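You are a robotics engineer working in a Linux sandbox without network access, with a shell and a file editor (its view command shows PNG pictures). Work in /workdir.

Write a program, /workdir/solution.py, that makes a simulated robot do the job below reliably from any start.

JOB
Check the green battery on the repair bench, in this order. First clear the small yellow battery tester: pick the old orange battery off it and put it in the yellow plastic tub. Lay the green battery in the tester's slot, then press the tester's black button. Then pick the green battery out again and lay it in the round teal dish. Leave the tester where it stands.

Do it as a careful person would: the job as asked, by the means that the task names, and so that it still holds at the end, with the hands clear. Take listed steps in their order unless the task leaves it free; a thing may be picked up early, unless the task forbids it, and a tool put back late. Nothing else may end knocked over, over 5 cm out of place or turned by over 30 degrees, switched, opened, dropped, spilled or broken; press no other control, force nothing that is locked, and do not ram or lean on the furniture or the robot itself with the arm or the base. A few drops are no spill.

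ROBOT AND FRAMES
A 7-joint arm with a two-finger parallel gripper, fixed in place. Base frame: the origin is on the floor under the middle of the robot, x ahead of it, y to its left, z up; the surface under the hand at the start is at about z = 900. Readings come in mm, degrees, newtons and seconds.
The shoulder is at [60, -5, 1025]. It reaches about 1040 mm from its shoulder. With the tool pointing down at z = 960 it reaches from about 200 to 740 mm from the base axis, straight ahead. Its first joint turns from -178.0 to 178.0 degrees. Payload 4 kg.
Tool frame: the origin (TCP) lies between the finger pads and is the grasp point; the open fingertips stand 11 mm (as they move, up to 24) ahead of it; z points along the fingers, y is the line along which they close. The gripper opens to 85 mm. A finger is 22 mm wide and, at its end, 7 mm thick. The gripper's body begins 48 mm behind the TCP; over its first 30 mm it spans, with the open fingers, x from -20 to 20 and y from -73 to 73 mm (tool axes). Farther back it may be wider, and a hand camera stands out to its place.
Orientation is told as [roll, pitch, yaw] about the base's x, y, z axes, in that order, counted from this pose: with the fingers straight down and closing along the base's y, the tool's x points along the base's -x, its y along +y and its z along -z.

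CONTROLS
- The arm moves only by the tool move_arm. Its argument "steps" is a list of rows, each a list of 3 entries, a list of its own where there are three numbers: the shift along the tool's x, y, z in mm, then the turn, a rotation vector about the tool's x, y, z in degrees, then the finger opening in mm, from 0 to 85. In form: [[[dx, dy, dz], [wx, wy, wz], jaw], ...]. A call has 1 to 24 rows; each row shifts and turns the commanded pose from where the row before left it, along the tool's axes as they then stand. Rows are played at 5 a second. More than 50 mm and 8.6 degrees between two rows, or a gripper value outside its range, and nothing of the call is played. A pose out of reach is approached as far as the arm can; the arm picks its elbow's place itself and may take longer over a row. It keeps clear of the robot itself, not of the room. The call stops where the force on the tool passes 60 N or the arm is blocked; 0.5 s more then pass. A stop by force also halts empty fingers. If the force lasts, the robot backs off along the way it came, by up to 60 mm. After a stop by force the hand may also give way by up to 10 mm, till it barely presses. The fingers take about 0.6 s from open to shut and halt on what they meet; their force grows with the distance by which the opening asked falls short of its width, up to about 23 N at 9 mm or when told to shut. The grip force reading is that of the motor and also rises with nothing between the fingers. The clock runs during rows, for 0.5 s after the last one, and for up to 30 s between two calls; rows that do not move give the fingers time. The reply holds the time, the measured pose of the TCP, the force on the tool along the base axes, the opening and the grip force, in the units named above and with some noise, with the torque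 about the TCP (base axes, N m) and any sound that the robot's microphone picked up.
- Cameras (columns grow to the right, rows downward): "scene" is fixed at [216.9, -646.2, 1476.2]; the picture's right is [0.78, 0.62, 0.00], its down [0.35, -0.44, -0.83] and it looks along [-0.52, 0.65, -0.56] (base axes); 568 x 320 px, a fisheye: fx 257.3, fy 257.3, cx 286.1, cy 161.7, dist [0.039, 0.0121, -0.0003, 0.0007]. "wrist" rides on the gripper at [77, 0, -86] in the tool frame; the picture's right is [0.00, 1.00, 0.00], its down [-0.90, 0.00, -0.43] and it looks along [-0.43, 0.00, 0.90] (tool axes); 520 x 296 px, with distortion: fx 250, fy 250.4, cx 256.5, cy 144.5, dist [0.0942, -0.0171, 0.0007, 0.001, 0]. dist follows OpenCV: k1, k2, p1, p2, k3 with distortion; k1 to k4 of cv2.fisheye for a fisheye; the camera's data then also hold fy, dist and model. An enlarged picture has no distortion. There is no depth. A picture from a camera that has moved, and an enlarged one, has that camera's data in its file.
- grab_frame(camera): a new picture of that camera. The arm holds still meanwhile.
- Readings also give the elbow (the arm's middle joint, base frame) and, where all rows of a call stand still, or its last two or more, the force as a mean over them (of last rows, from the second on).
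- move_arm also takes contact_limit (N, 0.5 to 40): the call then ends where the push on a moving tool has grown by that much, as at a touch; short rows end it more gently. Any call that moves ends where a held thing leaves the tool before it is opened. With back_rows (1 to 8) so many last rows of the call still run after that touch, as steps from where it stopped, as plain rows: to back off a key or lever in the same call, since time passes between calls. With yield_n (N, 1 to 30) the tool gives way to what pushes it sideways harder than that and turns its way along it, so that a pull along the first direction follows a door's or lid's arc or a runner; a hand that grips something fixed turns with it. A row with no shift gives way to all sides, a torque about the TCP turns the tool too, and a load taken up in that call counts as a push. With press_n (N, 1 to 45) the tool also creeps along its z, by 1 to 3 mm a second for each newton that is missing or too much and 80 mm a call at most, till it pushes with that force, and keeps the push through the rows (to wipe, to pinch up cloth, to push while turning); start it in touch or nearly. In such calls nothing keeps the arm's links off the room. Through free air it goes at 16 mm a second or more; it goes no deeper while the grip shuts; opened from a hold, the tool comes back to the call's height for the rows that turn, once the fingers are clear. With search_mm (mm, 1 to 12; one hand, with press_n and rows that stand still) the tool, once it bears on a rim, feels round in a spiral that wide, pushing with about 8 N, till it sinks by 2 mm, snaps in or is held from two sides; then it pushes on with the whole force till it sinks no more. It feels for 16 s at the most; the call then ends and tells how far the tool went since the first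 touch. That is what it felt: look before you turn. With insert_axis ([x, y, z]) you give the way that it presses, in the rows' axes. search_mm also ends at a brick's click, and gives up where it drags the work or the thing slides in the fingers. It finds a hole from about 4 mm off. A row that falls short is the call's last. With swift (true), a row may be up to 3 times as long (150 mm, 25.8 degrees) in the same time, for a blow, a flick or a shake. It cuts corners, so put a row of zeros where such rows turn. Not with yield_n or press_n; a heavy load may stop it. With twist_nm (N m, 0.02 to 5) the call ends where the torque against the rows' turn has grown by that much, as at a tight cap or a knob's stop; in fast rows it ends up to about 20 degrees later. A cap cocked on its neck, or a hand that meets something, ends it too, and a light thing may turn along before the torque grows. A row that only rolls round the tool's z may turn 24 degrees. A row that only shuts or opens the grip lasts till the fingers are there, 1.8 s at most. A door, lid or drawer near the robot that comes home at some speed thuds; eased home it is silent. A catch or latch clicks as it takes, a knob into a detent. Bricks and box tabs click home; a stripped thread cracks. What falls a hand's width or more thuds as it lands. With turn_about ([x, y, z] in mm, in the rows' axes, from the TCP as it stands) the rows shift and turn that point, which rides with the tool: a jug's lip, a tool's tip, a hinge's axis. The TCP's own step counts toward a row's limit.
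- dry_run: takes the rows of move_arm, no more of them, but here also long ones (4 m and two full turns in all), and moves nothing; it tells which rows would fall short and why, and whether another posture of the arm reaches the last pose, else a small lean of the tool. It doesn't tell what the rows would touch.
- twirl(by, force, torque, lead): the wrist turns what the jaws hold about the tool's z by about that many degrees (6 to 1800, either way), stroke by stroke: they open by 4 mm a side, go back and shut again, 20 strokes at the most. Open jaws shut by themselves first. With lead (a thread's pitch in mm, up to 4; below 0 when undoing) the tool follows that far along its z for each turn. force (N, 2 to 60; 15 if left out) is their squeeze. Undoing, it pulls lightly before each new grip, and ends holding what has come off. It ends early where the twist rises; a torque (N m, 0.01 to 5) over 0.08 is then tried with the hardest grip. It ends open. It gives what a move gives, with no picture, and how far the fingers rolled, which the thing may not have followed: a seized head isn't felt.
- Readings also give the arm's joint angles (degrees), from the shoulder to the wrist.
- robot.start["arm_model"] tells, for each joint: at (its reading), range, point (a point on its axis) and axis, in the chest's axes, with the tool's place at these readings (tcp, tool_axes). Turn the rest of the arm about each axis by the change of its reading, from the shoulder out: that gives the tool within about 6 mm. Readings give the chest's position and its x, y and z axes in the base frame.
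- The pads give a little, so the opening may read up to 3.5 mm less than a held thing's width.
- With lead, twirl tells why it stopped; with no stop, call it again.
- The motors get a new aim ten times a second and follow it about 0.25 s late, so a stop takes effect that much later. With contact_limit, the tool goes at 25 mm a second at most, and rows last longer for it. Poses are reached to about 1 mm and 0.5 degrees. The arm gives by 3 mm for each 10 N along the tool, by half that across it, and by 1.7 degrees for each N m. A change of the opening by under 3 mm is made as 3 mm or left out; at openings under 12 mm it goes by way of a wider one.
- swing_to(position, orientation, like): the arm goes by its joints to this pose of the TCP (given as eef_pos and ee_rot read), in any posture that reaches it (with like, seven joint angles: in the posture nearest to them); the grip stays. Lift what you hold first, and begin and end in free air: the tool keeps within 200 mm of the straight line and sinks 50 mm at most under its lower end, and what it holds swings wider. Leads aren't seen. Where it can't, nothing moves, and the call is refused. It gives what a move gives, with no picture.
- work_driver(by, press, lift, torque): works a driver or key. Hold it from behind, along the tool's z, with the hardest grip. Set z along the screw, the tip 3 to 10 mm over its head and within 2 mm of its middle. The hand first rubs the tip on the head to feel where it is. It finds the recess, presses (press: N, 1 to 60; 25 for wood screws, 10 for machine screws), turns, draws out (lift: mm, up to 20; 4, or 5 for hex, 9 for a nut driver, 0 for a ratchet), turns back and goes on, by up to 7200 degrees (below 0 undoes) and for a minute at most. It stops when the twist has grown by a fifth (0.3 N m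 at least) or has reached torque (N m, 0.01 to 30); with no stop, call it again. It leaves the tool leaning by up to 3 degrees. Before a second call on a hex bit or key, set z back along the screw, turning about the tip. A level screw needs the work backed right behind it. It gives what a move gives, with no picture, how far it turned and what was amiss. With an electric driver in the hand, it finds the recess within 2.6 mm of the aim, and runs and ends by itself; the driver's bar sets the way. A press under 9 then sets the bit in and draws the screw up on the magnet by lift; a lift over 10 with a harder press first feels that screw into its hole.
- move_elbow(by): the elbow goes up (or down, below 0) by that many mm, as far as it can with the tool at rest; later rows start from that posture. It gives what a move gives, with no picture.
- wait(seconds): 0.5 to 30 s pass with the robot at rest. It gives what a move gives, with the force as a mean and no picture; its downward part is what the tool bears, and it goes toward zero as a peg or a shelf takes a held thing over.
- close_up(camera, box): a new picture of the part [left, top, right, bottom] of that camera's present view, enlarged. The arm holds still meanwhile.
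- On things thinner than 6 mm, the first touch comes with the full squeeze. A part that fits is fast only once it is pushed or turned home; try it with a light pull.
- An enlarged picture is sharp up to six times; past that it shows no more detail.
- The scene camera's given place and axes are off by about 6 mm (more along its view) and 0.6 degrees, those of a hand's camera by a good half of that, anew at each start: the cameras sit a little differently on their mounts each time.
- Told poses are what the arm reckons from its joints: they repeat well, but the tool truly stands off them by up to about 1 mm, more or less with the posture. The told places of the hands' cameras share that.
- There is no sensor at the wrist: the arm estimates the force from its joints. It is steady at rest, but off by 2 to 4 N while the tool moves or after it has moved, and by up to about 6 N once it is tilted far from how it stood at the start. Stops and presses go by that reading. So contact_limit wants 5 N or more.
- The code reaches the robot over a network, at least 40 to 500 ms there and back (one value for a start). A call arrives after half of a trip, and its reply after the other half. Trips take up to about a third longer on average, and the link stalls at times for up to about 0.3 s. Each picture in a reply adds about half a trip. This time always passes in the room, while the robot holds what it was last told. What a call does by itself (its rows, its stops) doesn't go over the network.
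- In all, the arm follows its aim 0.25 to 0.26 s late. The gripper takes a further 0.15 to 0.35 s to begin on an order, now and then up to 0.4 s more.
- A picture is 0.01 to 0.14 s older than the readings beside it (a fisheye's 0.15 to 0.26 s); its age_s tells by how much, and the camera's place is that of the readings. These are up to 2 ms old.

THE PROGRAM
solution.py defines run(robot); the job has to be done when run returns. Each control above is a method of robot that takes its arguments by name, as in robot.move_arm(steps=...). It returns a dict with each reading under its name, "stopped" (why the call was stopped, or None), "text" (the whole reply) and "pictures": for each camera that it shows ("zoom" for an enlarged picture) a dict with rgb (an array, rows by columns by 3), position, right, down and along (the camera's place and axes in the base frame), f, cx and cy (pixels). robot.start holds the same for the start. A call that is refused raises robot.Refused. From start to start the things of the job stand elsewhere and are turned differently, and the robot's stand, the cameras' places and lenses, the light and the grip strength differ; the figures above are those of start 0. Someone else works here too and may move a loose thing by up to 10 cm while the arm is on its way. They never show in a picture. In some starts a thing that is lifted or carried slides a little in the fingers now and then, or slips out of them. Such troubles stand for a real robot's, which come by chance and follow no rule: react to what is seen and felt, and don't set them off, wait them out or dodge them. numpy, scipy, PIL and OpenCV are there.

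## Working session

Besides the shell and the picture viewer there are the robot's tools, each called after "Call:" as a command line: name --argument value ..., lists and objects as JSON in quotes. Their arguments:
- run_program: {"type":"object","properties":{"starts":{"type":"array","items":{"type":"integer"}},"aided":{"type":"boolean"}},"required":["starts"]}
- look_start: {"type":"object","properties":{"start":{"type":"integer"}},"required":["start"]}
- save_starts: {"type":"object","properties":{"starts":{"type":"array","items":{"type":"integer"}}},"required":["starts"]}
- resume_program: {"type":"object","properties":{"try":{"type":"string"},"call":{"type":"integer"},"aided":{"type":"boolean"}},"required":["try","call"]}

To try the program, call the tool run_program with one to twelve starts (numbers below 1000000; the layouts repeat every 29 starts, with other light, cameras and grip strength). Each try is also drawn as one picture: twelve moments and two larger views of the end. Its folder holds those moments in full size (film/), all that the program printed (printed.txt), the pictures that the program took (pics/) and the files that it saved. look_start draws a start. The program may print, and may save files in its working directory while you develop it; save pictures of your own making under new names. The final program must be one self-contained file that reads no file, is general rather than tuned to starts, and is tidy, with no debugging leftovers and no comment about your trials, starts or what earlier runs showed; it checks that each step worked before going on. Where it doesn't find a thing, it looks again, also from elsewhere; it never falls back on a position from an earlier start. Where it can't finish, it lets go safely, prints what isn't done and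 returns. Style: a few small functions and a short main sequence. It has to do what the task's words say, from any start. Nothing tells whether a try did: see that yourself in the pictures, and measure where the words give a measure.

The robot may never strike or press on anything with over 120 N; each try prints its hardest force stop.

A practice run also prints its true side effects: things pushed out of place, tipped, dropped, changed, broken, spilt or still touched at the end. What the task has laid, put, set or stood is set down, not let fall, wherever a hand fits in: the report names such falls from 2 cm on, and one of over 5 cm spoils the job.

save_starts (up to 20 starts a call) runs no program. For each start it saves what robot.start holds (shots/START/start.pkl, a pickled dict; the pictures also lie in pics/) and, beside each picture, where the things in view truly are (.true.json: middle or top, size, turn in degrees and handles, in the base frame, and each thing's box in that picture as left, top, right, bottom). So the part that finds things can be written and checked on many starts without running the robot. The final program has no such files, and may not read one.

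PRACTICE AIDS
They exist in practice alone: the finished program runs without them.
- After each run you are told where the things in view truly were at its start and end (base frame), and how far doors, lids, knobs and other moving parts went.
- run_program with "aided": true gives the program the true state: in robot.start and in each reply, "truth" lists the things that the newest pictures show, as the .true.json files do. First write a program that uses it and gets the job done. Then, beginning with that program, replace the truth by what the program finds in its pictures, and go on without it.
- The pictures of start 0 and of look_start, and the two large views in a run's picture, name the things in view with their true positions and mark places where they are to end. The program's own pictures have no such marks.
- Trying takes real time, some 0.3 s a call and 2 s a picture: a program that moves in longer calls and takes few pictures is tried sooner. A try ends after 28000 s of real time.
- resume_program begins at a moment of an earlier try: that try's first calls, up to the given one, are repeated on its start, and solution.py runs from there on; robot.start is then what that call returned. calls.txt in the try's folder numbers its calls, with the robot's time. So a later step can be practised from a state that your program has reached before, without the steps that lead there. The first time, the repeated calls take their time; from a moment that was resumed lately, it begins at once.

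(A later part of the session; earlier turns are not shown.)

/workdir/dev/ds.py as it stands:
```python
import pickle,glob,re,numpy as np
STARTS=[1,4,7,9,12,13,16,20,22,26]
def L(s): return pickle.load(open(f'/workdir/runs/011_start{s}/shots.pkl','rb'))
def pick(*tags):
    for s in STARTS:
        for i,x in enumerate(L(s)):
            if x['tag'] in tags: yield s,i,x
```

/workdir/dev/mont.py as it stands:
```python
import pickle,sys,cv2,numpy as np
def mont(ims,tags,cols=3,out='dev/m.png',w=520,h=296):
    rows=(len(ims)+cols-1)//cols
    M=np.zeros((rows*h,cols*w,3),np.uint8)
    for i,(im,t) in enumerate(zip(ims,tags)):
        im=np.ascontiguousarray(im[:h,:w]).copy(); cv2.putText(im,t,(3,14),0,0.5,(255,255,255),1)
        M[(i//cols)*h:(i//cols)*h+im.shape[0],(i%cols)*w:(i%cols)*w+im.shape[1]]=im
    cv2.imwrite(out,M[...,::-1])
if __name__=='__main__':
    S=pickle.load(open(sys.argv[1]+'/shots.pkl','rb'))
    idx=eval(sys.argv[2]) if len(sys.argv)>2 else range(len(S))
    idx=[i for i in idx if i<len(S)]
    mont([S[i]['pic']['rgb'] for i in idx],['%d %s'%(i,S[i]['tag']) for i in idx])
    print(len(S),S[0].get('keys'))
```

```bash
cd /workdir; ls; ls src dev runs; wc -l src/*; cat src/a_head.py src/b_see.py
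```

```text
__pycache__
dev
pics
runs
shots
solution.py
src
start0
dev:
base.py
build.sh
col.py
ds.py
ed.py
geo.py
kin.py
l.sh
lib.py
m.png
m1.png
m_scene0.png
m_scene1.png
m_scene2.png
m_wrist0.png
m_wrist1.png
m_wrist2.png
mont.py
p.sh
s.sh
sum.py
t1.py
t2.py
t3.py
t4.py
t5.py

runs:
003_start4
004_start10
005_start10
006_start10
007_start10
008_start10
009_start10
010_start10
011_start1
011_start12
011_start13
011_start16
011_start20
011_start22
011_start26
011_start4
011_start7
011_start9
012_start10
013_start10
014_start1
014_start10
014_start16
014_start9

src:
a_head.py
b_see.py
c_arm.py
d_job.py
z_dev.py
  128 src/a_head.py
  286 src/b_see.py
  135 src/c_arm.py
  343 src/d_job.py
   59 src/z_dev.py
  951 total
"""Check the green battery: clear the tester, try the battery in it, lay the battery in the dish.

Everything is found with the hand camera. Lengths are in mm, angles in degrees and places in the
base frame, unless told otherwise.
"""
from collections import namedtuple

import cv2
import numpy as np
from scipy.optimize import least_squares
from scipy.spatial.transform import Rotation

X, Y, Z = np.eye(3)
BENCH = 900.0
ATTEMPTS = 7

# The robot.
SHOULDER = np.array([60.0, -5.0, 1025.0])
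WRIST_BACK = 310.0          # from the TCP back to the wrist
WRIST_REACH = 728.0         # from the shoulder to the wrist
FINGERTIP = 23.3            # ahead of the TCP when the fingers are nearly shut
GRIP_DEPTH = 18.4           # of a held battery's middle, ahead of the TCP
JAW_OPEN = 24.0
EASY_YAW = -90.0            # the hand's turn wherever the work asks for no other

# Heights of the TCP.
SURVEY_Z = BENCH + 300      # over everything on the bench
HOVER_Z = BENCH + 100       # over the tub's rim
CARRY_Z = BENCH + 72        # over the tester and the dish

# Places from which the bench is searched. That high up, the hand keeps in front of the shelf.
STATIONS = [np.array([x, y, SURVEY_Z]) for x, y in
            ((330, 300), (330, 520), (330, -40), (330, 140), (260, 640), (380, 420), (300, -200))]

# A battery.
RADIUS = 7.15
HALF_LENGTH = 25.25
HALF_SLEEVE = 24.2

# The tester, from the middle of its slot: x away from the button, y towards the minus end.
DECK = BENCH + 22
WALL_TOP = BENCH + 32
SEAT = np.array([0.0, 0.0, BENCH + 32])
PLUS_EDGE = np.array([0.0, -24.3, BENCH + 34])
WALL_EDGE = np.array([-12.0, 0.0, WALL_TOP])
BODY = np.array([-30.0, 0.0, DECK])
BUTTON = np.array([-66.6, 0.0, BENCH + 28.0])
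BUTTON_TOP = BENCH + 29
LAMPS = np.array([[-27.2, y, DECK + 1.6] for y in (30.0, 17.0, 6.0, -5.0, -16.0)])
PRY_STROKES = (25, 14, 28)
LABELS = np.array([[0.0, y, DECK + 1.6] for y in (35.5, -35.5)])

# What a thing looks like from above: its colour, the height, half sizes and corner radius of its
# outline, the width of the band around it that has another colour, and the grain of the search.
Look = namedtuple("Look", "name colour z half corner band step")
TESTER = Look("tester", "yellow", DECK - 6, (55, 42), 8, 30, 3.0)
TUB = Look("tub", "yellow", BENCH + 60, (98, 68), 22, 35, 3.0)
DISH = Look("dish", "teal", BENCH + 20, (69, 69), 69, 25, 2.0)
GREEN = Look("green battery", "green", BENCH + 10, (23, 6), 2, 20, 1.5)
ORANGE = Look("orange battery", "orange", DECK + 4, (23, 6), 2, 20, 1.5)
KNOB = Look("button", "grey", BUTTON[2], (11.5, 11.5), 11.5, 7, 0.5)
WOOD = np.array([1.26, 1.0, 0.65])      # the bench's colour in white light

Hit = namedtuple("Hit", "place yaw score")
Cell = namedtuple("Cell", "centre axis")


class Setback(Exception):
    """Something did not work; the step starts over with a fresh look."""


def require(condition, trouble):
    if not condition:
        raise Setback(trouble)


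# ---------------------------------------------------------------- geometry

def turn(axis, degrees):
    return Rotation.from_rotvec(np.multiply(axis, degrees), degrees=True).as_matrix()


def upright(yaw):
    """Tool axes with the fingers straight down; the camera then stands towards yaw + 180."""
    return turn(Z, yaw) @ np.diag([-1.0, 1.0, -1.0])


def heading(vector):
    return np.degrees(np.arctan2(vector[1], vector[0]))


def wrapped(degrees):
    return (degrees + 180) % 360 - 180


def at_height(place, z):
    return np.array([place[0], place[1], z])


def apart(a, b):
    return np.hypot(a[0] - b[0], a[1] - b[1])


def on_tester(tester, points):
    """Base-frame places of points that are given on the tester, whose pose is (x, y, yaw)."""
    return points @ turn(Z, tester[2]).T + [tester[0], tester[1], 0]


def from_tester(tester, point):
    return (point - [tester[0], tester[1], 0]) @ turn(Z, tester[2])


def swung(place, axes, pivot, rotation):
    """A tool pose after a rotation about a pivot."""
    return pivot + rotation @ (place - pivot), rotation @ axes


def wrist_angle(place, yaw):
    """The last joint's angle with the upright tool at this place and yaw."""
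    return wrapped(180 - heading(place - SHOULDER) + yaw)


def grid(centre, reach, step):
    """A level square of points around centre; x runs along its columns and y along its rows."""
    ticks = np.arange(-round(reach / step), round(reach / step) + 1) * step
    x, y = np.meshgrid(ticks, ticks)
    return np.dstack([x, y, 0 * x]) + centre


# ---------------------------------------------------------------- pictures

class Optics:
    """What is learnt about the hand camera during a run."""

    def __init__(self):
        self.mount = np.zeros(6)    # shift and turn from the told pose, in the camera's axes
        self.wood = None            # the bench's colour, against which all colours are judged


class View:
    """One picture, with its geometry and the pose of the hand that it was taken from."""

    def __init__(self, picture, optics, hand, axes, opening):
        self.optics, self.hand, self.axes, self.opening = optics, hand, axes, opening
        self.rgb = picture["rgb"].astype(np.float32)
        self.told = np.array(picture["position"], float)
        self.told_axes = np.array([picture[k] for k in ("right", "down", "along")], float).T
        self.focal = np.array([picture["f"], picture.get("fy", picture["f"])])
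        self.middle = np.array([picture["cx"], picture["cy"]])
        self.lens = np.array(picture.get("dist", np.zeros(5)), float)
        if optics.wood is None:
            height, width = self.rgb.shape[:2]
            optics.wood = np.median(self.rgb[:height // 2, width // 4:-width // 4], axis=(0, 1))

    def camera(self):
        mount = self.optics.mount
        return self.told + self.told_axes @ mount[:3], self.told_axes @ turn(mount[3:], 1)

    def pixels(self, points):
        """Where points show; those far outside the field of view get negative pixels."""
        place, axes = self.camera()
        local = (points - place) @ axes
        flat = local[..., :2] / np.maximum(local[..., 2:], 1e-3)
        r2 = np.sum(flat ** 2, axis=-1, keepdims=True)
        k1, k2, p1, p2, k3 = self.lens
        shear = np.array([p2, p1])
        bent = flat * (1 + r2 * (k1 + r2 * (k2 + r2 * k3)) + 2 * flat @ shear[:, None]) + r2 * shear
        return np.where(r2 < 2.2, bent * self.focal + self.middle, -99)

    def sample(self, image, points):
        """The image's values at a 2-d array of points, nan outside the picture."""
        pixels = self.pixels(points).astype(np.float32)
        return cv2.remap(image, pixels, None, cv2.INTER_LINEAR, borderValue=np.nan)

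    def channels(self):
        """Red, green and blue as they would be in white light."""
        smooth = cv2.GaussianBlur(self.rgb, (0, 0), 0.7 if self.lens.any() else 1.2)
        return cv2.split((smooth / self.optics.wood * WOOD).astype(np.float32))

    def yellowness(self):
        _, g, b = self.channels()
        return g - b

    def shade(self, colour):
        """How surely each pixel has this colour, from 0 to 1."""
        r, g, b = self.channels()
        across, along = np.sqrt(0.75) * (g - b), r - (g + b) / 2
        hue = np.degrees(np.arctan2(across, along)) % 360
        strength = np.hypot(across, along) / (np.max([r, g, b], axis=0) + 0.05)
        redness = r / (g + 0.02)
        margins = {
            "orange": ((30 - hue) / 8 + (redness - 1.55) * 2.5 - 0.2, (hue - 8) / 8, (strength - 0.25) * 8),
            "yellow": ((hue - 39.5) / 5, (82 - hue) / 10, (0.8 * g - b - 0.28) * 8),
            "green": ((hue - 68) / 30, (140 - hue) / 20, (strength - 0.2) * 6),
            "teal": ((hue - 161.5) / 5, (200 - hue) / 20, (strength - 0.12) * 10),
            "grey": ((0.3 - strength) * 4,),
        }[colour]
        return np.clip(0.5 + np.min(margins, axis=0), 0, 1).astype(np.float32)

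    def behind_hand(self):
        """The pixels that the fingers, and what they hold, may cover."""
        side = self.opening / 2
        corners = np.array([[x, s * (side + w), z] for s in (-1, 1) for x, w, z in
                            ((16, 12, 28), (16, 26, -15), (-5, 45, -45), (-40, 30, 0))])
        outline = cv2.convexHull(self.pixels(self.hand + corners @ self.axes.T).astype(np.int32))
        return cv2.fillConvexPoly(np.zeros(self.rgb.shape[:2], np.uint8), outline, 1) > 0


def filled(shade):
    """The shade with its patches made whole and convex, in spite of print, lamps and glare."""
    patches = cv2.morphologyEx((shade > 0.5).astype(np.uint8), cv2.MORPH_OPEN, np.ones((3, 3)))
    solid = np.zeros_like(shade)
    for outline in cv2.findContours(patches, cv2.RETR_EXTERNAL, cv2.CHAIN_APPROX_SIMPLE)[0]:
        cv2.fillConvexPoly(solid, cv2.convexHull(outline), 1.0)
    return np.maximum(shade, cv2.erode(solid, np.ones((3, 3))))


def edge_distance(look, points):
    """How far points, given in a thing's own axes, lie outside its outline; negative inside it."""
    beyond = np.abs(points[..., :2]) - look.half + look.corner
    return np.linalg.norm(beyond.clip(0), axis=-1) + beyond.max(axis=-1).clip(max=0) - look.corner


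def stencils(look, yaw):
    """Averaging weights over a thing's outline and over the band around it."""
    distance = edge_distance(look, grid(np.zeros(3), np.hypot(*look.half) + look.band, look.step) @ turn(Z, yaw))
    inside = (distance <= 0).astype(np.float32)
    around = ((distance > 0.2 * look.band) & (distance < look.band)).astype(np.float32)
    return inside / inside.sum(), around / around.sum()


def locate(view, look, near, within):
    """The best match of a thing's outline around a place; a whole, clean one scores 1."""
    shade = view.shade(look.colour)
    if look.half[1] > 2 * RADIUS:
        shade = filled(shade)
    _, labels, sizes, _ = cv2.connectedComponentsWithStats((shade > 0.5).astype(np.uint8))
    largest = 16 * np.prod(look.half) * (view.focal[0] / (view.told[2] - look.z)) ** 2
    shade[sizes[labels, cv2.CC_STAT_AREA] > largest] = 0
    evidence = np.where(view.behind_hand() & (shade < 0.5), 0, 2 * shade - 1).astype(np.float32)
    points = grid(at_height(near, look.z), within + np.hypot(*look.half) + look.band, look.step)
    plan = view.sample(evidence, points)
    spill = np.nan_to_num(3 * plan.clip(0), nan=0.3)
    best = Hit(near, 0.0, -1.0)
    for yaw in np.arange(0, 180, 180 if look.corner == look.half[0] else 5):
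        inside, around = stencils(look, yaw)
        scores = (cv2.matchTemplate(np.nan_to_num(plan), inside, cv2.TM_CCORR)
                  - cv2.matchTemplate(spill, around, cv2.TM_CCORR))
        if scores.max() > best.score:
            rows, columns = np.nonzero(scores > scores.max() - 0.004)
            middle = np.argmin(np.hypot(rows - rows.mean(), columns - columns.mean()))
            edge = len(inside) // 2
            best = Hit(points[rows[middle] + edge, columns[middle] + edge], yaw, scores.max())
    return best


# ---------------------------------------------------------------- the tester

def spot(view, image, guess, radius):
    """The pixel in the middle of a round dark spot near guess, or None where there is no clean one."""
    points = grid(guess, radius + 3.2, radius / 20)
    patch = view.sample(image, points)
    offsets = np.linalg.norm(points - guess, axis=-1)
    if np.isnan(patch).any():
        return None
    dark, light = np.median(patch[offsets < radius / 2]), np.median(patch[offsets > radius + 1])
    blots = filled((patch < (dark + light) / 2).astype(np.float32)).astype(np.uint8)
    labels = cv2.connectedComponents(blots, connectivity=4)[1]
    blot = points[(labels == labels[len(labels) // 2, len(labels) // 2]) & (blots > 0)]
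    if dark > light / 2 or not 0.65 < len(blot) / (400 * np.pi) < 1.35:
        return None
    narrow, wide = np.sqrt(np.linalg.eigvalsh(np.cov(blot[:, :2].T)))
    return view.pixels(blot.mean(axis=0)) if wide < 1.16 * narrow else None


def guess_tester(view, near):
    """A rough pose of the tester: its button, and the turn about it that fits lamps and labels."""
    knob = locate(view, KNOB, near, 70)
    if knob.score < 0.15:
        return None
    poses = [np.r_[(knob.place - turn(Z, yaw) @ BUTTON)[:2], yaw] for yaw in np.arange(-180, 180.0)]
    marks, bare = (np.nan_to_num(view.sample(view.yellowness(), np.array([on_tester(p, points) for p in poses])))
                   for points in (np.vstack([LAMPS, LABELS]), np.vstack([LAMPS - 5.5 * Y, LAMPS + 7 * X])))
    return poses[np.argmax(bare.mean(axis=1) - marks.mean(axis=1))]


def tester_marks(view, pose):
    """The button and the lamps that show near their places, as (view, place on the tester, pixel)."""
    marks = [(view, BUTTON, spot(view, 1 - view.shade("grey"), on_tester(pose, BUTTON), 12.0))]
    marks += [(view, lamp, spot(view, view.yellowness(), on_tester(pose, lamp), 3.3)) for lamp in LAMPS]
    return [mark for mark in marks if mark[2] is not None]


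def misfit(pose, marks):
    """By how many mm each mark was seen off its place on a tester that stands at pose."""
    errors = []
    for view, point, pixel in marks:
        place = on_tester(pose, point)
        errors.append((view.pixels(place) - pixel) / view.focal * np.linalg.norm(place - view.told))
    return np.concatenate(errors)


def fit_tester(view, near):
    """The tester's pose (x, y, yaw) from one picture, or None."""
    pose = guess_tester(view, near)
    marks = [] if pose is None else tester_marks(view, pose)
    if len(marks) < 4:
        return None
    fit = least_squares(misfit, pose, args=(marks,), loss="soft_l1", f_scale=0.2)
    return fit.x if np.percentile(np.abs(fit.fun), 80) < 0.6 else None


def fit_mount(optics, views, near):
    """Corrects the camera's mount until all pictures of the tester agree; tells whether they do."""
    def errors(values):
        optics.mount = values[3:]
        return np.r_[misfit(values[:3], marks), 0.1 * values[3:] / [4, 4, 4, 0.4, 0.4, 0.4]]

    guesses = [(view, guess_tester(view, near)) for view in views]
    guesses = [(view, pose) for view, pose in guesses if pose is not None]
    for _ in range(2):
        marks = [mark for view, pose in guesses for mark in tester_marks(view, pose)]
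        if len(marks) < 3 * len(views):
            break
        fit = least_squares(errors, np.r_[guesses[0][1], optics.mount], loss="soft_l1", f_scale=0.2)
        guesses = [(view, fit.x[:3]) for view in views]
    else:
        if np.percentile(np.abs(errors(fit.x)), 90) < 0.5:
            return True
    optics.mount = np.zeros(6)
    return False


# ---------------------------------------------------------------- a battery

def rays_near(view, colour, cell):
    """Sight lines to a patch around a battery, with how much of its colour each one met."""
    eye = view.camera()[0]
    sight = (cell.centre - eye) / np.linalg.norm(cell.centre - eye)
    side = np.cross(sight, cell.axis)
    along, across = np.meshgrid(np.arange(-40, 40, 0.6), np.arange(-15, 15, 0.5))
    points = cell.centre + along[..., None] * cell.axis + across[..., None] * side / np.linalg.norm(side)
    seen = view.sample(view.shade(colour), points)
    rays = points[~np.isnan(seen)] - eye
    return eye, rays / np.linalg.norm(rays, axis=1, keepdims=True), seen[~np.isnan(seen)]


def sleeve_cover(cell, radius, eye, rays, blur):
    """How far each sight line is covered by the battery's coloured sleeve, from 0 to 1."""
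    start = eye - cell.centre
    climb = rays @ cell.axis
    spread = 1 - climb ** 2
    flat_start = start - (start @ cell.axis) * cell.axis
    nearest = -(rays @ flat_start) / spread
    miss = np.sqrt(np.maximum(flat_start @ flat_start - nearest ** 2 * spread, 1e-6))
    entry = nearest - np.sqrt((np.maximum(radius ** 2 - miss ** 2, 0) + 0.5) / spread)
    along = start @ cell.axis + entry * climb
    return (1 + np.tanh((radius - miss) / blur)) * (1 + np.tanh((HALF_SLEEVE - np.abs(along)) / blur)) / 4


def fit_cell(views, colour, build, values, leeway):
    """Fits a battery, made by build(values), to pictures. Gives it with the share that agrees."""
    first = np.r_[values, RADIUS]
    leeway = np.r_[leeway, 0.2]
    values = first
    for blur in (2.0, 0.8, 0.45):
        sights = [rays_near(view, colour, build(values[:-1])) for view in views]

        def errors(trial):
            gaps = [sleeve_cover(build(trial[:-1]), trial[-1], eye, rays, blur) - seen
                    for eye, rays, seen in sights]
            return np.concatenate(gaps + [(trial - first) / leeway])

        values = least_squares(errors, values, x_scale=1.0, max_nfev=25, ftol=1e-4).x
    cell, shares = build(values[:-1]), []
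    for eye, rays, seen in sights:
        cover = sleeve_cover(cell, values[-1], eye, rays, blur)
        shares.append(np.minimum(cover, seen).sum() / max(np.maximum(cover, seen).sum(), 1500))
    return cell, min(shares)


def fit_lying(views, look, hits):
    """A battery at rest, from two pictures and where it was located in each."""
    def build(v):
        return Cell(v[:3], turn(Z, v[3]) @ turn(Y, v[4]) @ X)

    def gaps(centre):
        seen = [(view.pixels(centre) - view.pixels(hit.place)) / view.focal for view, hit in zip(views, hits)]
        return np.concatenate(seen) * 100

    centre = least_squares(gaps, hits[-1].place, bounds=(hits[-1].place - 40, hits[-1].place + 40)).x
    return fit_cell(views, look.colour, build, np.r_[centre, hits[-1].yaw, 0], [20, 20, 20, 20, 2])


def fit_held(view, look, hold):
    """A battery between the pads, from one picture; hold and the result are in the tool frame."""
    def build(v):
        return Cell(view.hand + view.axes @ (hold.centre + v[:3]), view.axes @ turn(Y, v[3]) @ hold.axis)

    cell, share = fit_cell([view], look.colour, build, np.zeros(4), [10, 1, 1, 2])
    return Cell((cell.centre - view.hand) @ view.axes, cell.axis @ view.axes), share


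def nub_edges(view, cell):
    """How sharp the edges are in the middle of the end that faces the camera: the plus end has a nub."""
    outward = cell.axis * np.sign((view.told - cell.centre) @ cell.axis)
    side = np.cross(Z, outward) / np.linalg.norm(np.cross(Z, outward))
    across, up = np.meshgrid(np.arange(-2.4, 2.5, 0.3), np.arange(-4.4, 4.3, 0.4))
    points = cell.centre + 24.6 * outward + across[..., None] * side + up[..., None] * np.cross(outward, side)
    face = view.sample(cv2.GaussianBlur(view.rgb.mean(axis=2), (0, 0), 0.8), points)
    face = cv2.blur(face, (5, 1))
    bend = np.abs(face[:-6] - 2 * face[3:-3] + face[6:])
    return np.percentile(bend, 80) / np.median(face)
```

```bash
cd /workdir; cat src/c_arm.py src/d_job.py src/z_dev.py; cat dev/build.sh dev/s.sh dev/l.sh
```

```text
# ---------------------------------------------------------------- the arm

class Arm:
    """The robot's controls in base-frame terms, and what has been seen so far in this run."""

    def __init__(self, robot):
        self.robot = robot
        self.optics = Optics()
        self.places = {}        # where each thing was last seen
        self.tester = None      # its pose (x, y, yaw)
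        self.holding = None     # the look of the battery in the fingers
        self.clicked = False
        self.jaw = 85.0
        self.read(robot.start)
        self.aim, self.aim_axes = self.place, self.axes
        self.first_view = View(robot.start["pictures"]["wrist"], Optics(), self.place, self.axes, self.opening)

    def read(self, reply):
        self.place = np.array(reply["eef_pos"], float)
        self.axes = Rotation.from_euler("xyz", reply["ee_rot"], degrees=True).as_matrix() @ upright(0)
        self.opening = reply["opening"]
        self.joints = reply["joint angles"]
        self.clicked = self.clicked or "click" in reply["text"]

    def adopt_pose(self, share=1.0):
        """Draws the pose that the next rows count from towards the measured one."""
        spin = Rotation.from_matrix(self.aim_axes.T @ self.axes).as_rotvec(degrees=True)
        self.aim = self.aim + share * (self.place - self.aim)
        self.aim_axes = self.aim_axes @ turn(spin, share)

    def follow(self, poses, step=45.0, rest=1, **options):
        """Moves through poses, each (place, axes), in rows of at most step. True if a touch ended it."""
        rows = []
        for place, axes in poses:
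            shift = place - self.aim
            spin = Rotation.from_matrix(self.aim_axes.T @ axes).as_rotvec(degrees=True)
            count = int(max(np.linalg.norm(shift) / step, np.linalg.norm(spin) / 8)) + 1
            for _ in range(count):
                rows.append([(shift @ self.aim_axes / count).tolist(), (spin / count).tolist(), self.jaw])
                self.aim_axes = self.aim_axes @ turn(spin, 1 / count)
            self.aim = place
        rows += [[[0, 0, 0], [0, 0, 0], self.jaw]] * rest
        for first in range(0, len(rows), 24):
            reply = self.robot.move_arm(steps=rows[first:first + 24], **options)
            self.read(reply)
            if reply["stopped"] or "out of reach" in reply["text"]:
                self.adopt_pose()
            if self.holding and (self.opening < 9 or "left the tool" in (reply["stopped"] or "")):
                name, self.holding = self.holding.name, None
                self.places[name] = self.place
                raise Setback(f"the {name} slipped out of the fingers")
            if reply["stopped"]:
                require("contact_limit" in options, f"the arm was stopped: {reply['stopped']}")
                return True
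        return False

    def shift(self, by, step=45.0):
        self.follow([(self.aim + by, self.aim_axes)], step)

    def fingers(self, opening):
        self.jaw = float(opening)
        self.follow([], rest=3)

    def touch_down(self, z, force=7.0):
        """Sinks straight down to z, or until the hand really bears on something. True if it does."""
        for _ in range(4):
            before = self.place[2]
            if not self.follow([(at_height(self.aim, z), self.aim_axes)], 1.5, contact_limit=force):
                return False
            if before - self.place[2] < 1.0:
                break
        return True

    def in_reach(self, place, axes, pivot):
        """The pose, leant back about pivot as far as it takes to reach it and keep off the shelf."""
        limit = np.inf if self.tester is None else self.tester[0] + 15
        back = turn(Z, heading(pivot - SHOULDER)) @ -Y
        for lean in range(35):
            leant = swung(place, axes, pivot, turn(back, lean))
            wrist = leant[0] - WRIST_BACK * leant[1][:, 2]
            if np.linalg.norm(wrist - SHOULDER) < WRIST_REACH and wrist[0] < limit:
                break
        return leant

    def travel(self, place, yaw, pivot=None):
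        """Goes through free air: up first, and turning the way that the wrist has room for."""
        start, start_yaw = self.place, heading(self.axes[:, 1]) - 90
        wrist = self.joints[6] + wrapped(wrist_angle(start, start_yaw) - self.joints[6])
        sweep = wrist_angle(place, yaw) - wrist + heading(place - SHOULDER) - heading(start - SHOULDER)
        route = []
        if start[2] < min(place[2], HOVER_Z) - 3:
            start = at_height(start, min(place[2], HOVER_Z))
            route.append(self.in_reach(start, self.axes, start))
        legs = int(abs(sweep) / 64) + 1
        for share in np.arange(1, legs) / legs:
            between = start + share * (place - start)
            route.append(self.in_reach(between, upright(start_yaw + share * sweep), between))
        self.follow(route + [self.in_reach(place, upright(yaw), place if pivot is None else pivot)])
        self.adopt_pose(0.3 if np.linalg.norm(self.place - self.aim) < 2 else 1.0)

    def settle(self, place, axes):
        """Goes to a pose nearby, and makes sure that the hand is there."""
        self.follow([(place, axes)], 15.0)
        if np.linalg.norm(self.place - place) > 1.3:
            self.adopt_pose(0.7)
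            self.follow([(place, axes)])
        require(np.linalg.norm(self.place - place) < 2.5, "the arm can't get to the place")

    def unwind(self):
        """Swings to the first station, into the posture with the elbow up."""
        place = STATIONS[0]
        posture = [heading(place - SHOULDER), 10, 0, 80, 0, 90, wrist_angle(place, EASY_YAW)]
        self.read(self.robot.swing_to(position=place.tolist(), orientation=[0, 0, EASY_YAW],
                                      like=[float(angle) for angle in posture]))
        self.aim, self.aim_axes = place, upright(EASY_YAW)

    def view(self, centre=None, half=None):
        """A picture from the hand camera: all of it, or enlarged to half mm around a place."""
        if centre is None:
            picture = self.robot.grab_frame(camera="wrist")["pictures"]["wrist"]
        else:
            first = self.first_view
            point = first.hand + first.axes @ ((centre - self.place) @ self.axes) - self.optics.mount[:3] @ first.told_axes.T
            size = np.array(first.rgb.shape[1::-1])
            reach = np.minimum(half * first.focal[1] / np.linalg.norm(point - first.told) / size[1], 0.5) * size
            middle = np.clip(first.pixels(point), reach, size - reach)
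            box = np.r_[middle - reach, middle + reach].round().astype(int).tolist()
            picture = self.robot.close_up(camera="wrist", box=box)["pictures"]["zoom"]
        return View(picture, self.optics, self.place, self.axes, self.opening)

    def hover(self, target, yaw, z=HOVER_Z, side=0.0):
        """Goes to where the camera has a clear view of target."""
        self.travel(at_height(target, z) + upright(yaw) @ [-15, side, 0], yaw, target)


# ---------------------------------------------------------------- finding things

def overlook(arm, place):
    """A picture from high up, with place in the clear part of it."""
    if abs(arm.joints[2]) > 100 or abs(arm.joints[4]) > 60:
        arm.travel(STATIONS[0], EASY_YAW)
        arm.unwind()
    arm.travel(np.array([np.clip(place[0], 260, 380), place[1] + 20, SURVEY_Z]), EASY_YAW)
    return arm.view()


def note_things(arm, view):
    """Remembers roughly where the things not yet seen stand, to know where to look first."""
    for look in (TESTER, TUB, DISH, GREEN, ORANGE):
        if look.name not in arm.places:
            hit = locate(view, look, view.hand, 330)
            if hit.score > 0.5:
                arm.places[look.name] = hit.place


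def find(arm, look):
    """Searches from high up, first where the thing was last seen, until it shows whole."""
    last = arm.places.get(look.name)
    places = STATIONS if last is None else [last] + sorted(STATIONS, key=lambda place: apart(place, last))
    for place in places:
        for _ in range(3):
            view = overlook(arm, place)
            note_things(arm, view)
            hit = locate(view, look, place, 330)
            if hit.score > 0.4 and apart(hit.place, place) < 25:
                arm.places[look.name] = hit.place
                return hit
            if hit.score < 0.15 or apart(hit.place, place) < 25:
                break
            place = hit.place
    raise Setback(f"the {look.name} is nowhere to be seen")


def grip_yaw(place, yaw):
    """Of the hand's two turns along a battery, the one that the wrist does more easily."""
    return min((yaw, yaw + 180), key=lambda option: abs(wrist_angle(place, option)))


def measure(arm, look, hit):
    """Measures a lying battery from two close pictures, and stays over it. Gives it and the last one."""
    for _ in range(3):
        yaw = grip_yaw(hit.place, hit.yaw)
        inward = np.sign((STATIONS[0] - hit.place) @ upright(yaw)[:, 1]) or 1.0
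        arm.hover(hit.place, yaw, side=55 * inward)
        aside = arm.view()
        first = locate(aside, look, hit.place, 120)
        require(first.score > 0.3, f"the {look.name} is no longer where it was")
        arm.places[look.name] = first.place
        arm.hover(first.place, grip_yaw(first.place, first.yaw))
        above = arm.view(first.place, 48)
        hit = locate(above, look, first.place, 45)
        if hit.score > 0.3:
            cell, share = fit_lying([aside, above], look, [first, hit])
            if share > 0.75 and BENCH + 4 < cell.centre[2] < BENCH + 50:
                return cell, above
        else:
            hit = first
    raise Setback(f"the {look.name} can't be made out from close by")


def sight_tester(arm):
    """Updates the tester's pose from where the hand is."""
    pose = fit_tester(arm.view(on_tester(arm.tester, BODY), 62), on_tester(arm.tester, BODY))
    if pose is None:
        pose = fit_tester(arm.view(), on_tester(arm.tester, BODY))
    if pose is not None:
        arm.tester = pose
    return pose is not None


def visit_tester(arm, yaw=EASY_YAW, z=HOVER_Z, spot=BODY):
    """Goes over a spot of the tester, with yaw counted from the tester's, and measures its pose anew."""
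    arm.hover(on_tester(arm.tester, spot), arm.tester[2] + yaw, z)
    if sight_tester(arm):
        return
    arm.tester = np.r_[(find(arm, TESTER).place - turn(Z, arm.tester[2]) @ BODY)[:2], arm.tester[2]]
    for other in (EASY_YAW, -180, -270):
        arm.hover(on_tester(arm.tester, BODY), other)
        if sight_tester(arm):
            return arm.hover(on_tester(arm.tester, spot), arm.tester[2] + yaw, z)
    raise Setback("the tester's lamps and button can't be made out")


def in_slot(tester, cell, highest):
    x, y, z = from_tester(tester, cell.centre)
    return abs(x) < 4 and abs(y) < 8 and z < highest and abs(cell.axis @ turn(Z, tester[2]) @ Y) > 0.95


# ---------------------------------------------------------------- handling a battery

def shut_on(arm, look):
    arm.fingers(0)
    require(11 < arm.opening < 16.5, f"the fingers did not close on the {look.name}")


def pick(arm, look, cell):
    """Grips a battery that lies free. Gives its pose in the tool frame."""
    centre = at_height(cell.centre, max(cell.centre[2], BENCH + RADIUS))
    from_button = centre - on_tester(arm.tester, BUTTON)
    grip = centre + cell.axis * np.sign(from_button @ cell.axis) * (5 if np.linalg.norm(from_button) < 40 else 0)
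    place, axes = arm.in_reach(grip + GRIP_DEPTH * Z, upright(grip_yaw(grip, heading(cell.axis))), grip)
    arm.jaw = JAW_OPEN
    arm.settle(*arm.in_reach(place + 22 * Z, axes, grip))
    arm.follow([(place + 16 * Z, axes)])
    arm.touch_down(place[2])
    require(arm.place[2] < place[2] + 4.5, f"the fingers don't get down beside the {look.name}")
    shut_on(arm, look)
    arm.holding = look
    return Cell((centre - arm.place) @ arm.axes * [1, 0, 1], cell.axis @ arm.axes)


def pry_out(arm, look):
    """Works a battery out of the slot. Gives its pose in the tool frame.

    The spring holds it harder than the tester weighs. So the fingers stand on the slot's walls and
    tip over one wall's edge, which raises the battery while it keeps the tester down.
    """
    frame = turn(Z, arm.tester[2])
    standing = on_tester(arm.tester, at_height(SEAT, WALL_TOP + FINGERTIP))
    axes = upright(arm.tester[2] + EASY_YAW)
    for stroke, angle in enumerate(PRY_STROKES):
        arm.jaw = 20.0
        arm.settle(standing + 13 * Z, axes)
        arm.touch_down(standing[2] - 6)
        require(abs(arm.place[2] - standing[2]) < 3.5, "the fingers don't stand on the slot's walls")
        arm.shift(-3.5 * Z)
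        shut_on(arm, look)
        pivot = at_height(on_tester(arm.tester, WALL_EDGE), arm.aim[2] - FINGERTIP)
        arm.follow([swung(arm.aim, arm.aim_axes, pivot, turn(frame @ -Y, tipped))
                    for tipped in np.linspace(0, angle, 13)[1:]])
        if stroke < len(PRY_STROKES) - 1:
            arm.fingers(19)
            arm.shift(4 * Z - 12 * arm.aim_axes[:, 2])
    require(arm.opening > 11, f"the fingers slid off the {look.name}")
    arm.holding = look
    arm.shift(20 * Z, 1.5)
    return Cell(np.array([0, 0, GRIP_DEPTH]), X)


def take(arm, look, cell):
    """Takes a battery from wherever it lies. Gives its pose in the tool frame."""
    if in_slot(arm.tester, cell, WALL_TOP + 7):
        visit_tester(arm)
        return pry_out(arm, look)
    return pick(arm, look, cell)


def see_held(arm, look, hold):
    """Measures how the battery now sits in the fingers. Gives that and how nub-like its near end is."""
    view = arm.view(arm.place + arm.axes @ (hold.centre + 7 * X), 33)
    hold, share = fit_held(view, look, hold)
    require(share > 0.55, f"the {look.name} sits askew in the fingers")
    return hold, nub_edges(view, Cell(view.hand + view.axes @ hold.centre, view.axes @ hold.axis))


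def set_down(arm):
    """Lowers the battery until it bears on what is under it, lets go and rises."""
    height = arm.place[2]
    arm.touch_down(BENCH + FINGERTIP - 3)
    let_go(arm)
    arm.travel(at_height(arm.place, max(height, HOVER_Z)), heading(arm.axes[:, 1]) - 90)


def let_go(arm):
    arm.holding = None
    arm.fingers(JAW_OPEN)


def carry_over(arm, vessel, z):
    """Brings the hand over the middle of the tub or dish, wherever that stands by now."""
    for _ in range(5):
        place = arm.places[vessel.name]
        arm.travel(at_height(place, z), EASY_YAW)
        hit = locate(arm.view(), vessel, place, 130)
        if hit.score < 0.2:
            find(arm, vessel)
        elif hit.score > 0.45 and apart(hit.place, place) < 12:
            return
        else:
            arm.places[vessel.name] = hit.place
    raise Setback(f"the {vessel.name} doesn't show under the hand")


def slot_pose(tester, hold, tilt, offset):
    """The tool pose with the battery's nub at the plus contact, offset on the tester, and tilted."""
    frame = turn(Z, tester[2])
    axes = upright(tester[2] + 90 * np.sign(hold.axis[0]))
    axes = turn(frame @ X, tilt + np.degrees(np.arcsin((axes @ hold.axis)[2]))) @ axes
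    nub = hold.centre + HALF_LENGTH * hold.axis + 2.7 * Z
    return on_tester(tester, PLUS_EDGE + offset) - axes @ nub, axes


def insert(arm, hold):
    """Sets the plus end against its contact, then lowers the minus end down the spring."""
    arm.settle(*slot_pose(arm.tester, hold, 14, 3 * Y + 12 * Z))
    arm.follow([slot_pose(arm.tester, hold, 14, 3 * Y)], 2.0)
    arm.follow([slot_pose(arm.tester, hold, tilt, 0 * Y) for tilt in (14, 9, 4, 0)], 1.0)
    arm.shift(-3 * Z)
    arm.holding = None
    arm.fingers(20)
    arm.shift(20 * Z)


def push_home(arm):
    """Pushes the battery down to the slot's floor with the shut fingers."""
    seated = on_tester(arm.tester, SEAT + (RADIUS + FINGERTIP) * Z)
    arm.jaw = 0.0
    arm.settle(seated + 16 * Z, upright(heading(arm.axes[:, 1]) - 90))
    for force in (8, 16, 28):
        arm.touch_down(seated[2] - force / 1.5, force)
        if arm.place[2] < seated[2] + 1:
            break
    arm.shift(16 * Z)
    arm.jaw = JAW_OPEN


# ---------------------------------------------------------------- the steps of the job

def get_ready(arm):
    """Finds the tester, and from pictures of it corrects where the camera sits on the hand."""
    arm.unwind()
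    arm.fingers(JAW_OPEN)
    body = find(arm, TESTER).place
    views = []
    for yaw, z in ((-90, HOVER_Z + 65), (-90, HOVER_Z), (-270, HOVER_Z), (-180, HOVER_Z)):
        arm.hover(body, yaw, z)
        views.append(arm.view(body, 68))
    require(fit_mount(arm.optics, views, body), "the pictures of the tester don't agree")
    arm.tester = fit_tester(views[-1], body)
    require(arm.tester is not None, "the tester's lamps and button can't be made out")
    return True


def lies_in(arm, look, vessel):
    """Looks into the tub or dish. Tells whether the battery lies there."""
    hit = find(arm, vessel)
    middle = at_height(hit.place, vessel.z - 10)
    view = arm.view(middle, 90)
    points = grid(middle, max(vessel.half), 1.0)
    inside = edge_distance(vessel, (points - middle) @ turn(Z, hit.yaw)) < -10
    return np.sum(view.sample(view.shade(look.colour), points)[inside] > 0.5) > 100


def put_in(arm, look, vessel, z):
    """Done if the battery lies in the tub or dish; else it is fetched and laid there."""
    if lies_in(arm, look, vessel):
        return True
    take(arm, look, measure(arm, look, find(arm, look))[0])
    carry_over(arm, vessel, z)
    arm.places[look.name] = arm.place
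    set_down(arm)
    return False


def clear_tester(arm):
    return put_in(arm, ORANGE, TUB, HOVER_Z - 3)


def load_tester(arm):
    """Fetches the green battery and lays it in the slot, plus to plus. Tells whether it is seated."""
    cell, view = measure(arm, GREEN, find(arm, GREEN))
    hold = take(arm, GREEN, cell)
    arm.shift(15 * Z)
    hold, edges = see_held(arm, GREEN, hold)
    nub_near = np.sqrt(edges * nub_edges(view, cell)) > 0.09
    visit_tester(arm, 90 if nub_near else -90, CARRY_Z, SEAT)
    hold, _ = see_held(arm, GREEN, hold)
    insert(arm, Cell(hold.centre, hold.axis * np.sign(hold.axis[0]) * (1 if nub_near else -1)))
    arm.places[GREEN.name] = on_tester(arm.tester, SEAT)
    push_home(arm)
    return is_seated(arm)


def is_seated(arm):
    cell, _ = measure(arm, GREEN._replace(z=SEAT[2] + 3), Hit(on_tester(arm.tester, SEAT), arm.tester[2] + 90, 1))
    visit_tester(arm)
    return in_slot(arm.tester, cell, SEAT[2] + 1.8)


def press_button(arm):
    """Presses the button with the shut fingers, no harder than it takes. Tells whether it went down."""
    visit_tester(arm)
    top = on_tester(arm.tester, at_height(BUTTON, BUTTON_TOP + FINGERTIP))
    arm.jaw = 0.0
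    arm.settle(top + 10 * Z, upright(arm.tester[2] + EASY_YAW))
    arm.clicked = False
    for force in (10, 20, 32, 40):
        arm.touch_down(top[2] - 3 - force / 1.5, force)
        pressed = arm.clicked or arm.place[2] < top[2] - 2.5
        if pressed:
            break
    arm.follow([(arm.aim - 5 * Z, arm.aim_axes)], 1.5, rest=5)
    arm.shift(20 * Z)
    arm.jaw = JAW_OPEN
    return pressed


def unload_tester(arm):
    return put_in(arm, GREEN, DISH, CARRY_Z)


def recover(arm):
    """Sets down whatever is in the fingers and gets the hand clear."""
    try:
        if arm.holding:
            arm.places[arm.holding.name] = arm.place
            set_down(arm)
        arm.fingers(JAW_OPEN)
        arm.travel(at_height(arm.place, max(arm.place[2], HOVER_Z)), heading(arm.axes[:, 1]) - 90)
    except (Setback, arm.robot.Refused) as trouble:
        print(f"While backing off, {trouble}.")


def accomplish(arm, step):
    """Repeats a step until it finds its own work done."""
    for _ in range(ATTEMPTS):
        try:
            if step(arm):
                return True
        except (Setback, arm.robot.Refused) as trouble:
            print(f"Looking again: {trouble}.")
            recover(arm)
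    return False


def run(robot):
    arm = Arm(robot)
    steps = [(get_ready, "find the tester"),
             (clear_tester, "put the orange battery in the tub"),
             (load_tester, "lay the green battery in the slot"),
             (press_button, "press the button"),
             (unload_tester, "lay the green battery in the dish")]
    for index, (step, _) in enumerate(steps):
        if not accomplish(arm, step):
            print("Not done: " + "; ".join(name for _, name in steps[index:]) + ".")
            return
    print("Done.")


# ---- development hooks (never part of the final program)
import pickle, traceback
np.set_printoptions(precision=2, suppress=True, linewidth=220)
_LOG = open('log.txt', 'w'); _TRUTH = {}; _VIEWS = []; _DEPTH = [0]
def _log(*a): print(*a, file=_LOG, flush=True)
def _short(x):
    if isinstance(x, Look): return x.name
    if isinstance(x, Arm) or isinstance(x, Optics): return ''
    if isinstance(x, View): return 'v%d' % getattr(x, 'n', -1)
    if isinstance(x, (tuple, list)): return '(' + ' '.join(_short(i) for i in x) + ')'
    if isinstance(x, (float, np.floating)): return '%.3g' % x if abs(x) < 10 else '%.1f' % x
    return str(x)
def _truth():
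    out = []
    for k, n in (('G', 'rechargeable double-a battery'), ('O', 'alkaline double-a battery'), ('T', 'battery tester')):
        if n in _TRUTH: t = _TRUTH[n]; out.append('%s%s y%d t%s' % (k, [int(c) for c in t['centre']], t['yaw'], t['tilt']))
    return ' '.join(out).replace(', ', ',')
def _wrap(name):
    f = globals()[name]
    def g(*a, **k):
        if name in _HEAD: _log('>', name)
        r = f(*a, **k)
        _log('=', name, _short([x for x in a if isinstance(x, (Look, View))]), '->', _short(r), '|', _truth() if name in _TR else '')
        return r
    globals()[name] = g
_HEAD = ('get_ready', 'clear_tester', 'load_tester', 'press_button', 'unload_tester', 'pry_out', 'insert', 'push_home', 'set_down', 'recover', 'pick', 'carry_over')
_TR = ('fit_lying', 'fit_tester', 'fit_held')
for _n in _HEAD + _TR + ('locate', 'fit_mount', 'nub_edges', 'lies_in'): _wrap(_n)
_view = Arm.view
def _v(self, *a):
    v = _view(self, *a); v.n = len(_VIEWS)
    _VIEWS.append(dict(pic=self.robot.pic, p=v.hand, R=v.axes, opening=v.opening, mount=self.optics.mount.copy(), wood=self.optics.wood, truth=dict(self.robot.now), tag='v%d' % v.n))
    return v
Arm.view = _v
class _Spy:
    def __init__(s, r): s.r = r; s.start = r.start; s.Refused = r.Refused; s.n = 0; s.now = {}
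    def __getattr__(s, name):
        def call(**k):
            rep = getattr(s.r, name)(**k); s.n += 1
            s.now = {t['name']: t for t in rep.get('truth') or []}; _TRUTH.update(s.now)
            if rep.get('pictures'): s.pic = list(rep['pictures'].values())[0]
            if 'eef_pos' in rep:
                extra = [l[:70] for l in rep['text'].split('\n') if 'reach' in l or 'heard' in l]
                _log('  #%d' % s.n, name[:4], len(k.get('steps', [])), k.get('contact_limit', ''), rep['eef_pos'], rep['ee_rot'], 'F', rep['contact_force'], 'o', rep['opening'], 'J', [int(j) for j in rep['joint angles']], 't%.0f' % rep['time_s'], (rep['stopped'] or '')[:60], *extra)
            return rep
        return call
_run = run
def run(robot):
    global print
    import builtins
    try: _run(_Spy(robot))
    except Exception: traceback.print_exc(); _log(traceback.format_exc())
    finally: pickle.dump(_VIEWS, open('shots.pkl', 'wb'))
_req = require
def require(c, t):
    if not c: _log('!!', t)
    _req(c, t)
cd /workdir; if [ "$1" = final ]; then cat src/[a-y]_*.py > solution.py; else cat src/[a-z]_*.py > solution.py; fi; python3 -m py_compile solution.py && wc -l solution.py
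# s.sh RUNPREFIX : one-line summaries
for d in /workdir/runs/$1_start*; do echo "$(basename $d): $(grep -c '^= fit_held' $d/log.txt) held; nub $(grep '^= nub' $d/log.txt | awk '{printf "%s ",$5}'); $(grep '^> ' $d/log.txt | awk '{printf "%s ",substr($2,1,4)}')"; grep '^!!\|Traceback' $d/log.txt | head -5; done
# l.sh RUN [from-pattern] [to-pattern]
sed -n "/${2:-> get_ready}/,${3:-\$}p" /workdir/runs/$1/log.txt | grep -v "locate (v[0-9]* button" | sed -E 's/ J \[[^]]*\]//; s/stopped in row/ROW/; s/: the force on the tool changed[a-z ]*//; s/ O\[[^]]*\] y[-0-9]* t[0-9]*//; s/ battery//; s/\.0([],])/\1/g; s/  +/ /g; s/, /,/g' | cut -c1-150
```

```bash
cd /workdir; bash dev/s.sh 014; cat dev/lib.py; ls runs/014_start9
```

```text
014_start1: 2 held; nub 0.507 0.17 0.315 ; get_ clea pick carr set_ clea load pick inse push pres unlo pry_ carr set_ unlo 
014_start10: 2 held; nub 0.071 0.154 0.018 ; get_ clea pick carr set_ clea load pick inse push pres unlo pry_ carr set_ unlo 
014_start16: 2 held; nub 0.0283 0.0395 0.0637 ; get_ clea pick carr set_ clea load pick inse push pres unlo pry_ carr set_ unlo 
014_start9: 2 held; nub 0.276 0.139 0.255 ; get_ clea pick carr set_ clea load pick reco load pick inse push pres unlo pry_ carr set_ unlo 
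!! the fingers did not close on the green battery
import sys,glob,importlib.util,types,numpy as np
sys.path.insert(0,'/workdir/dev')
from ds import *
from mont import mont
np.set_printoptions(precision=2,suppress=True,linewidth=200)
SRC=''.join(open(f).read() for f in sorted(glob.glob('/workdir/src/[a-y]_*.py')))
exec(compile(SRC,'sol','exec'),globals())
NAME={'tester':'battery tester','tub':'yellow peg tub','dish':'nut dish','green battery':'rechargeable double-a battery','orange battery':'alkaline double-a battery'}
def views(s):
    S=L(s); o=Optics()
    mk=lambda x:View(x['pic'],o,x['p'],x['R'],x['opening'])
    mk(S[0])
    return o,[(x['tag'],mk(x),x.get('truth')) for x in S]
def rviews(run):
    S=pickle.load(open(f'/workdir/runs/{run}/shots.pkl','rb')); out=[]
    for x in S:
        o=Optics(); o.wood=x['wood']; o.mount=x['mount']; v=View(x['pic'],o,x['p'],x['R'],x['opening']); v.truth=x['truth']; out.append(v)
    return out
def show(v,*cols):
    m=np.dstack([v.shade(c) for c in cols]+[v.rgb[...,0]*0]*(3-len(cols))); return (m*255).astype(np.uint8)
def huemap(v):
    r,g,b=v.channels(); across, along = np.sqrt(0.75) * (g - b), r - (g + b) / 2
    return np.degrees(np.arctan2(across, along)), np.hypot(across, along) / (np.max([r, g, b], axis=0) + 0.05), r/(g+.02)
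calls.txt
film
film.png
log.txt
pics
printed.txt
shots.pkl
solution.py
```

```bash
cd /workdir; grep -n '!!' runs/014_start9/log.txt; bash dev/l.sh 014_start9 '> load_tester' '> recover' | head -60
```

```text
100:!! the fingers did not close on the green batterysed: -e expression #1, char 17: unexpected ','
```

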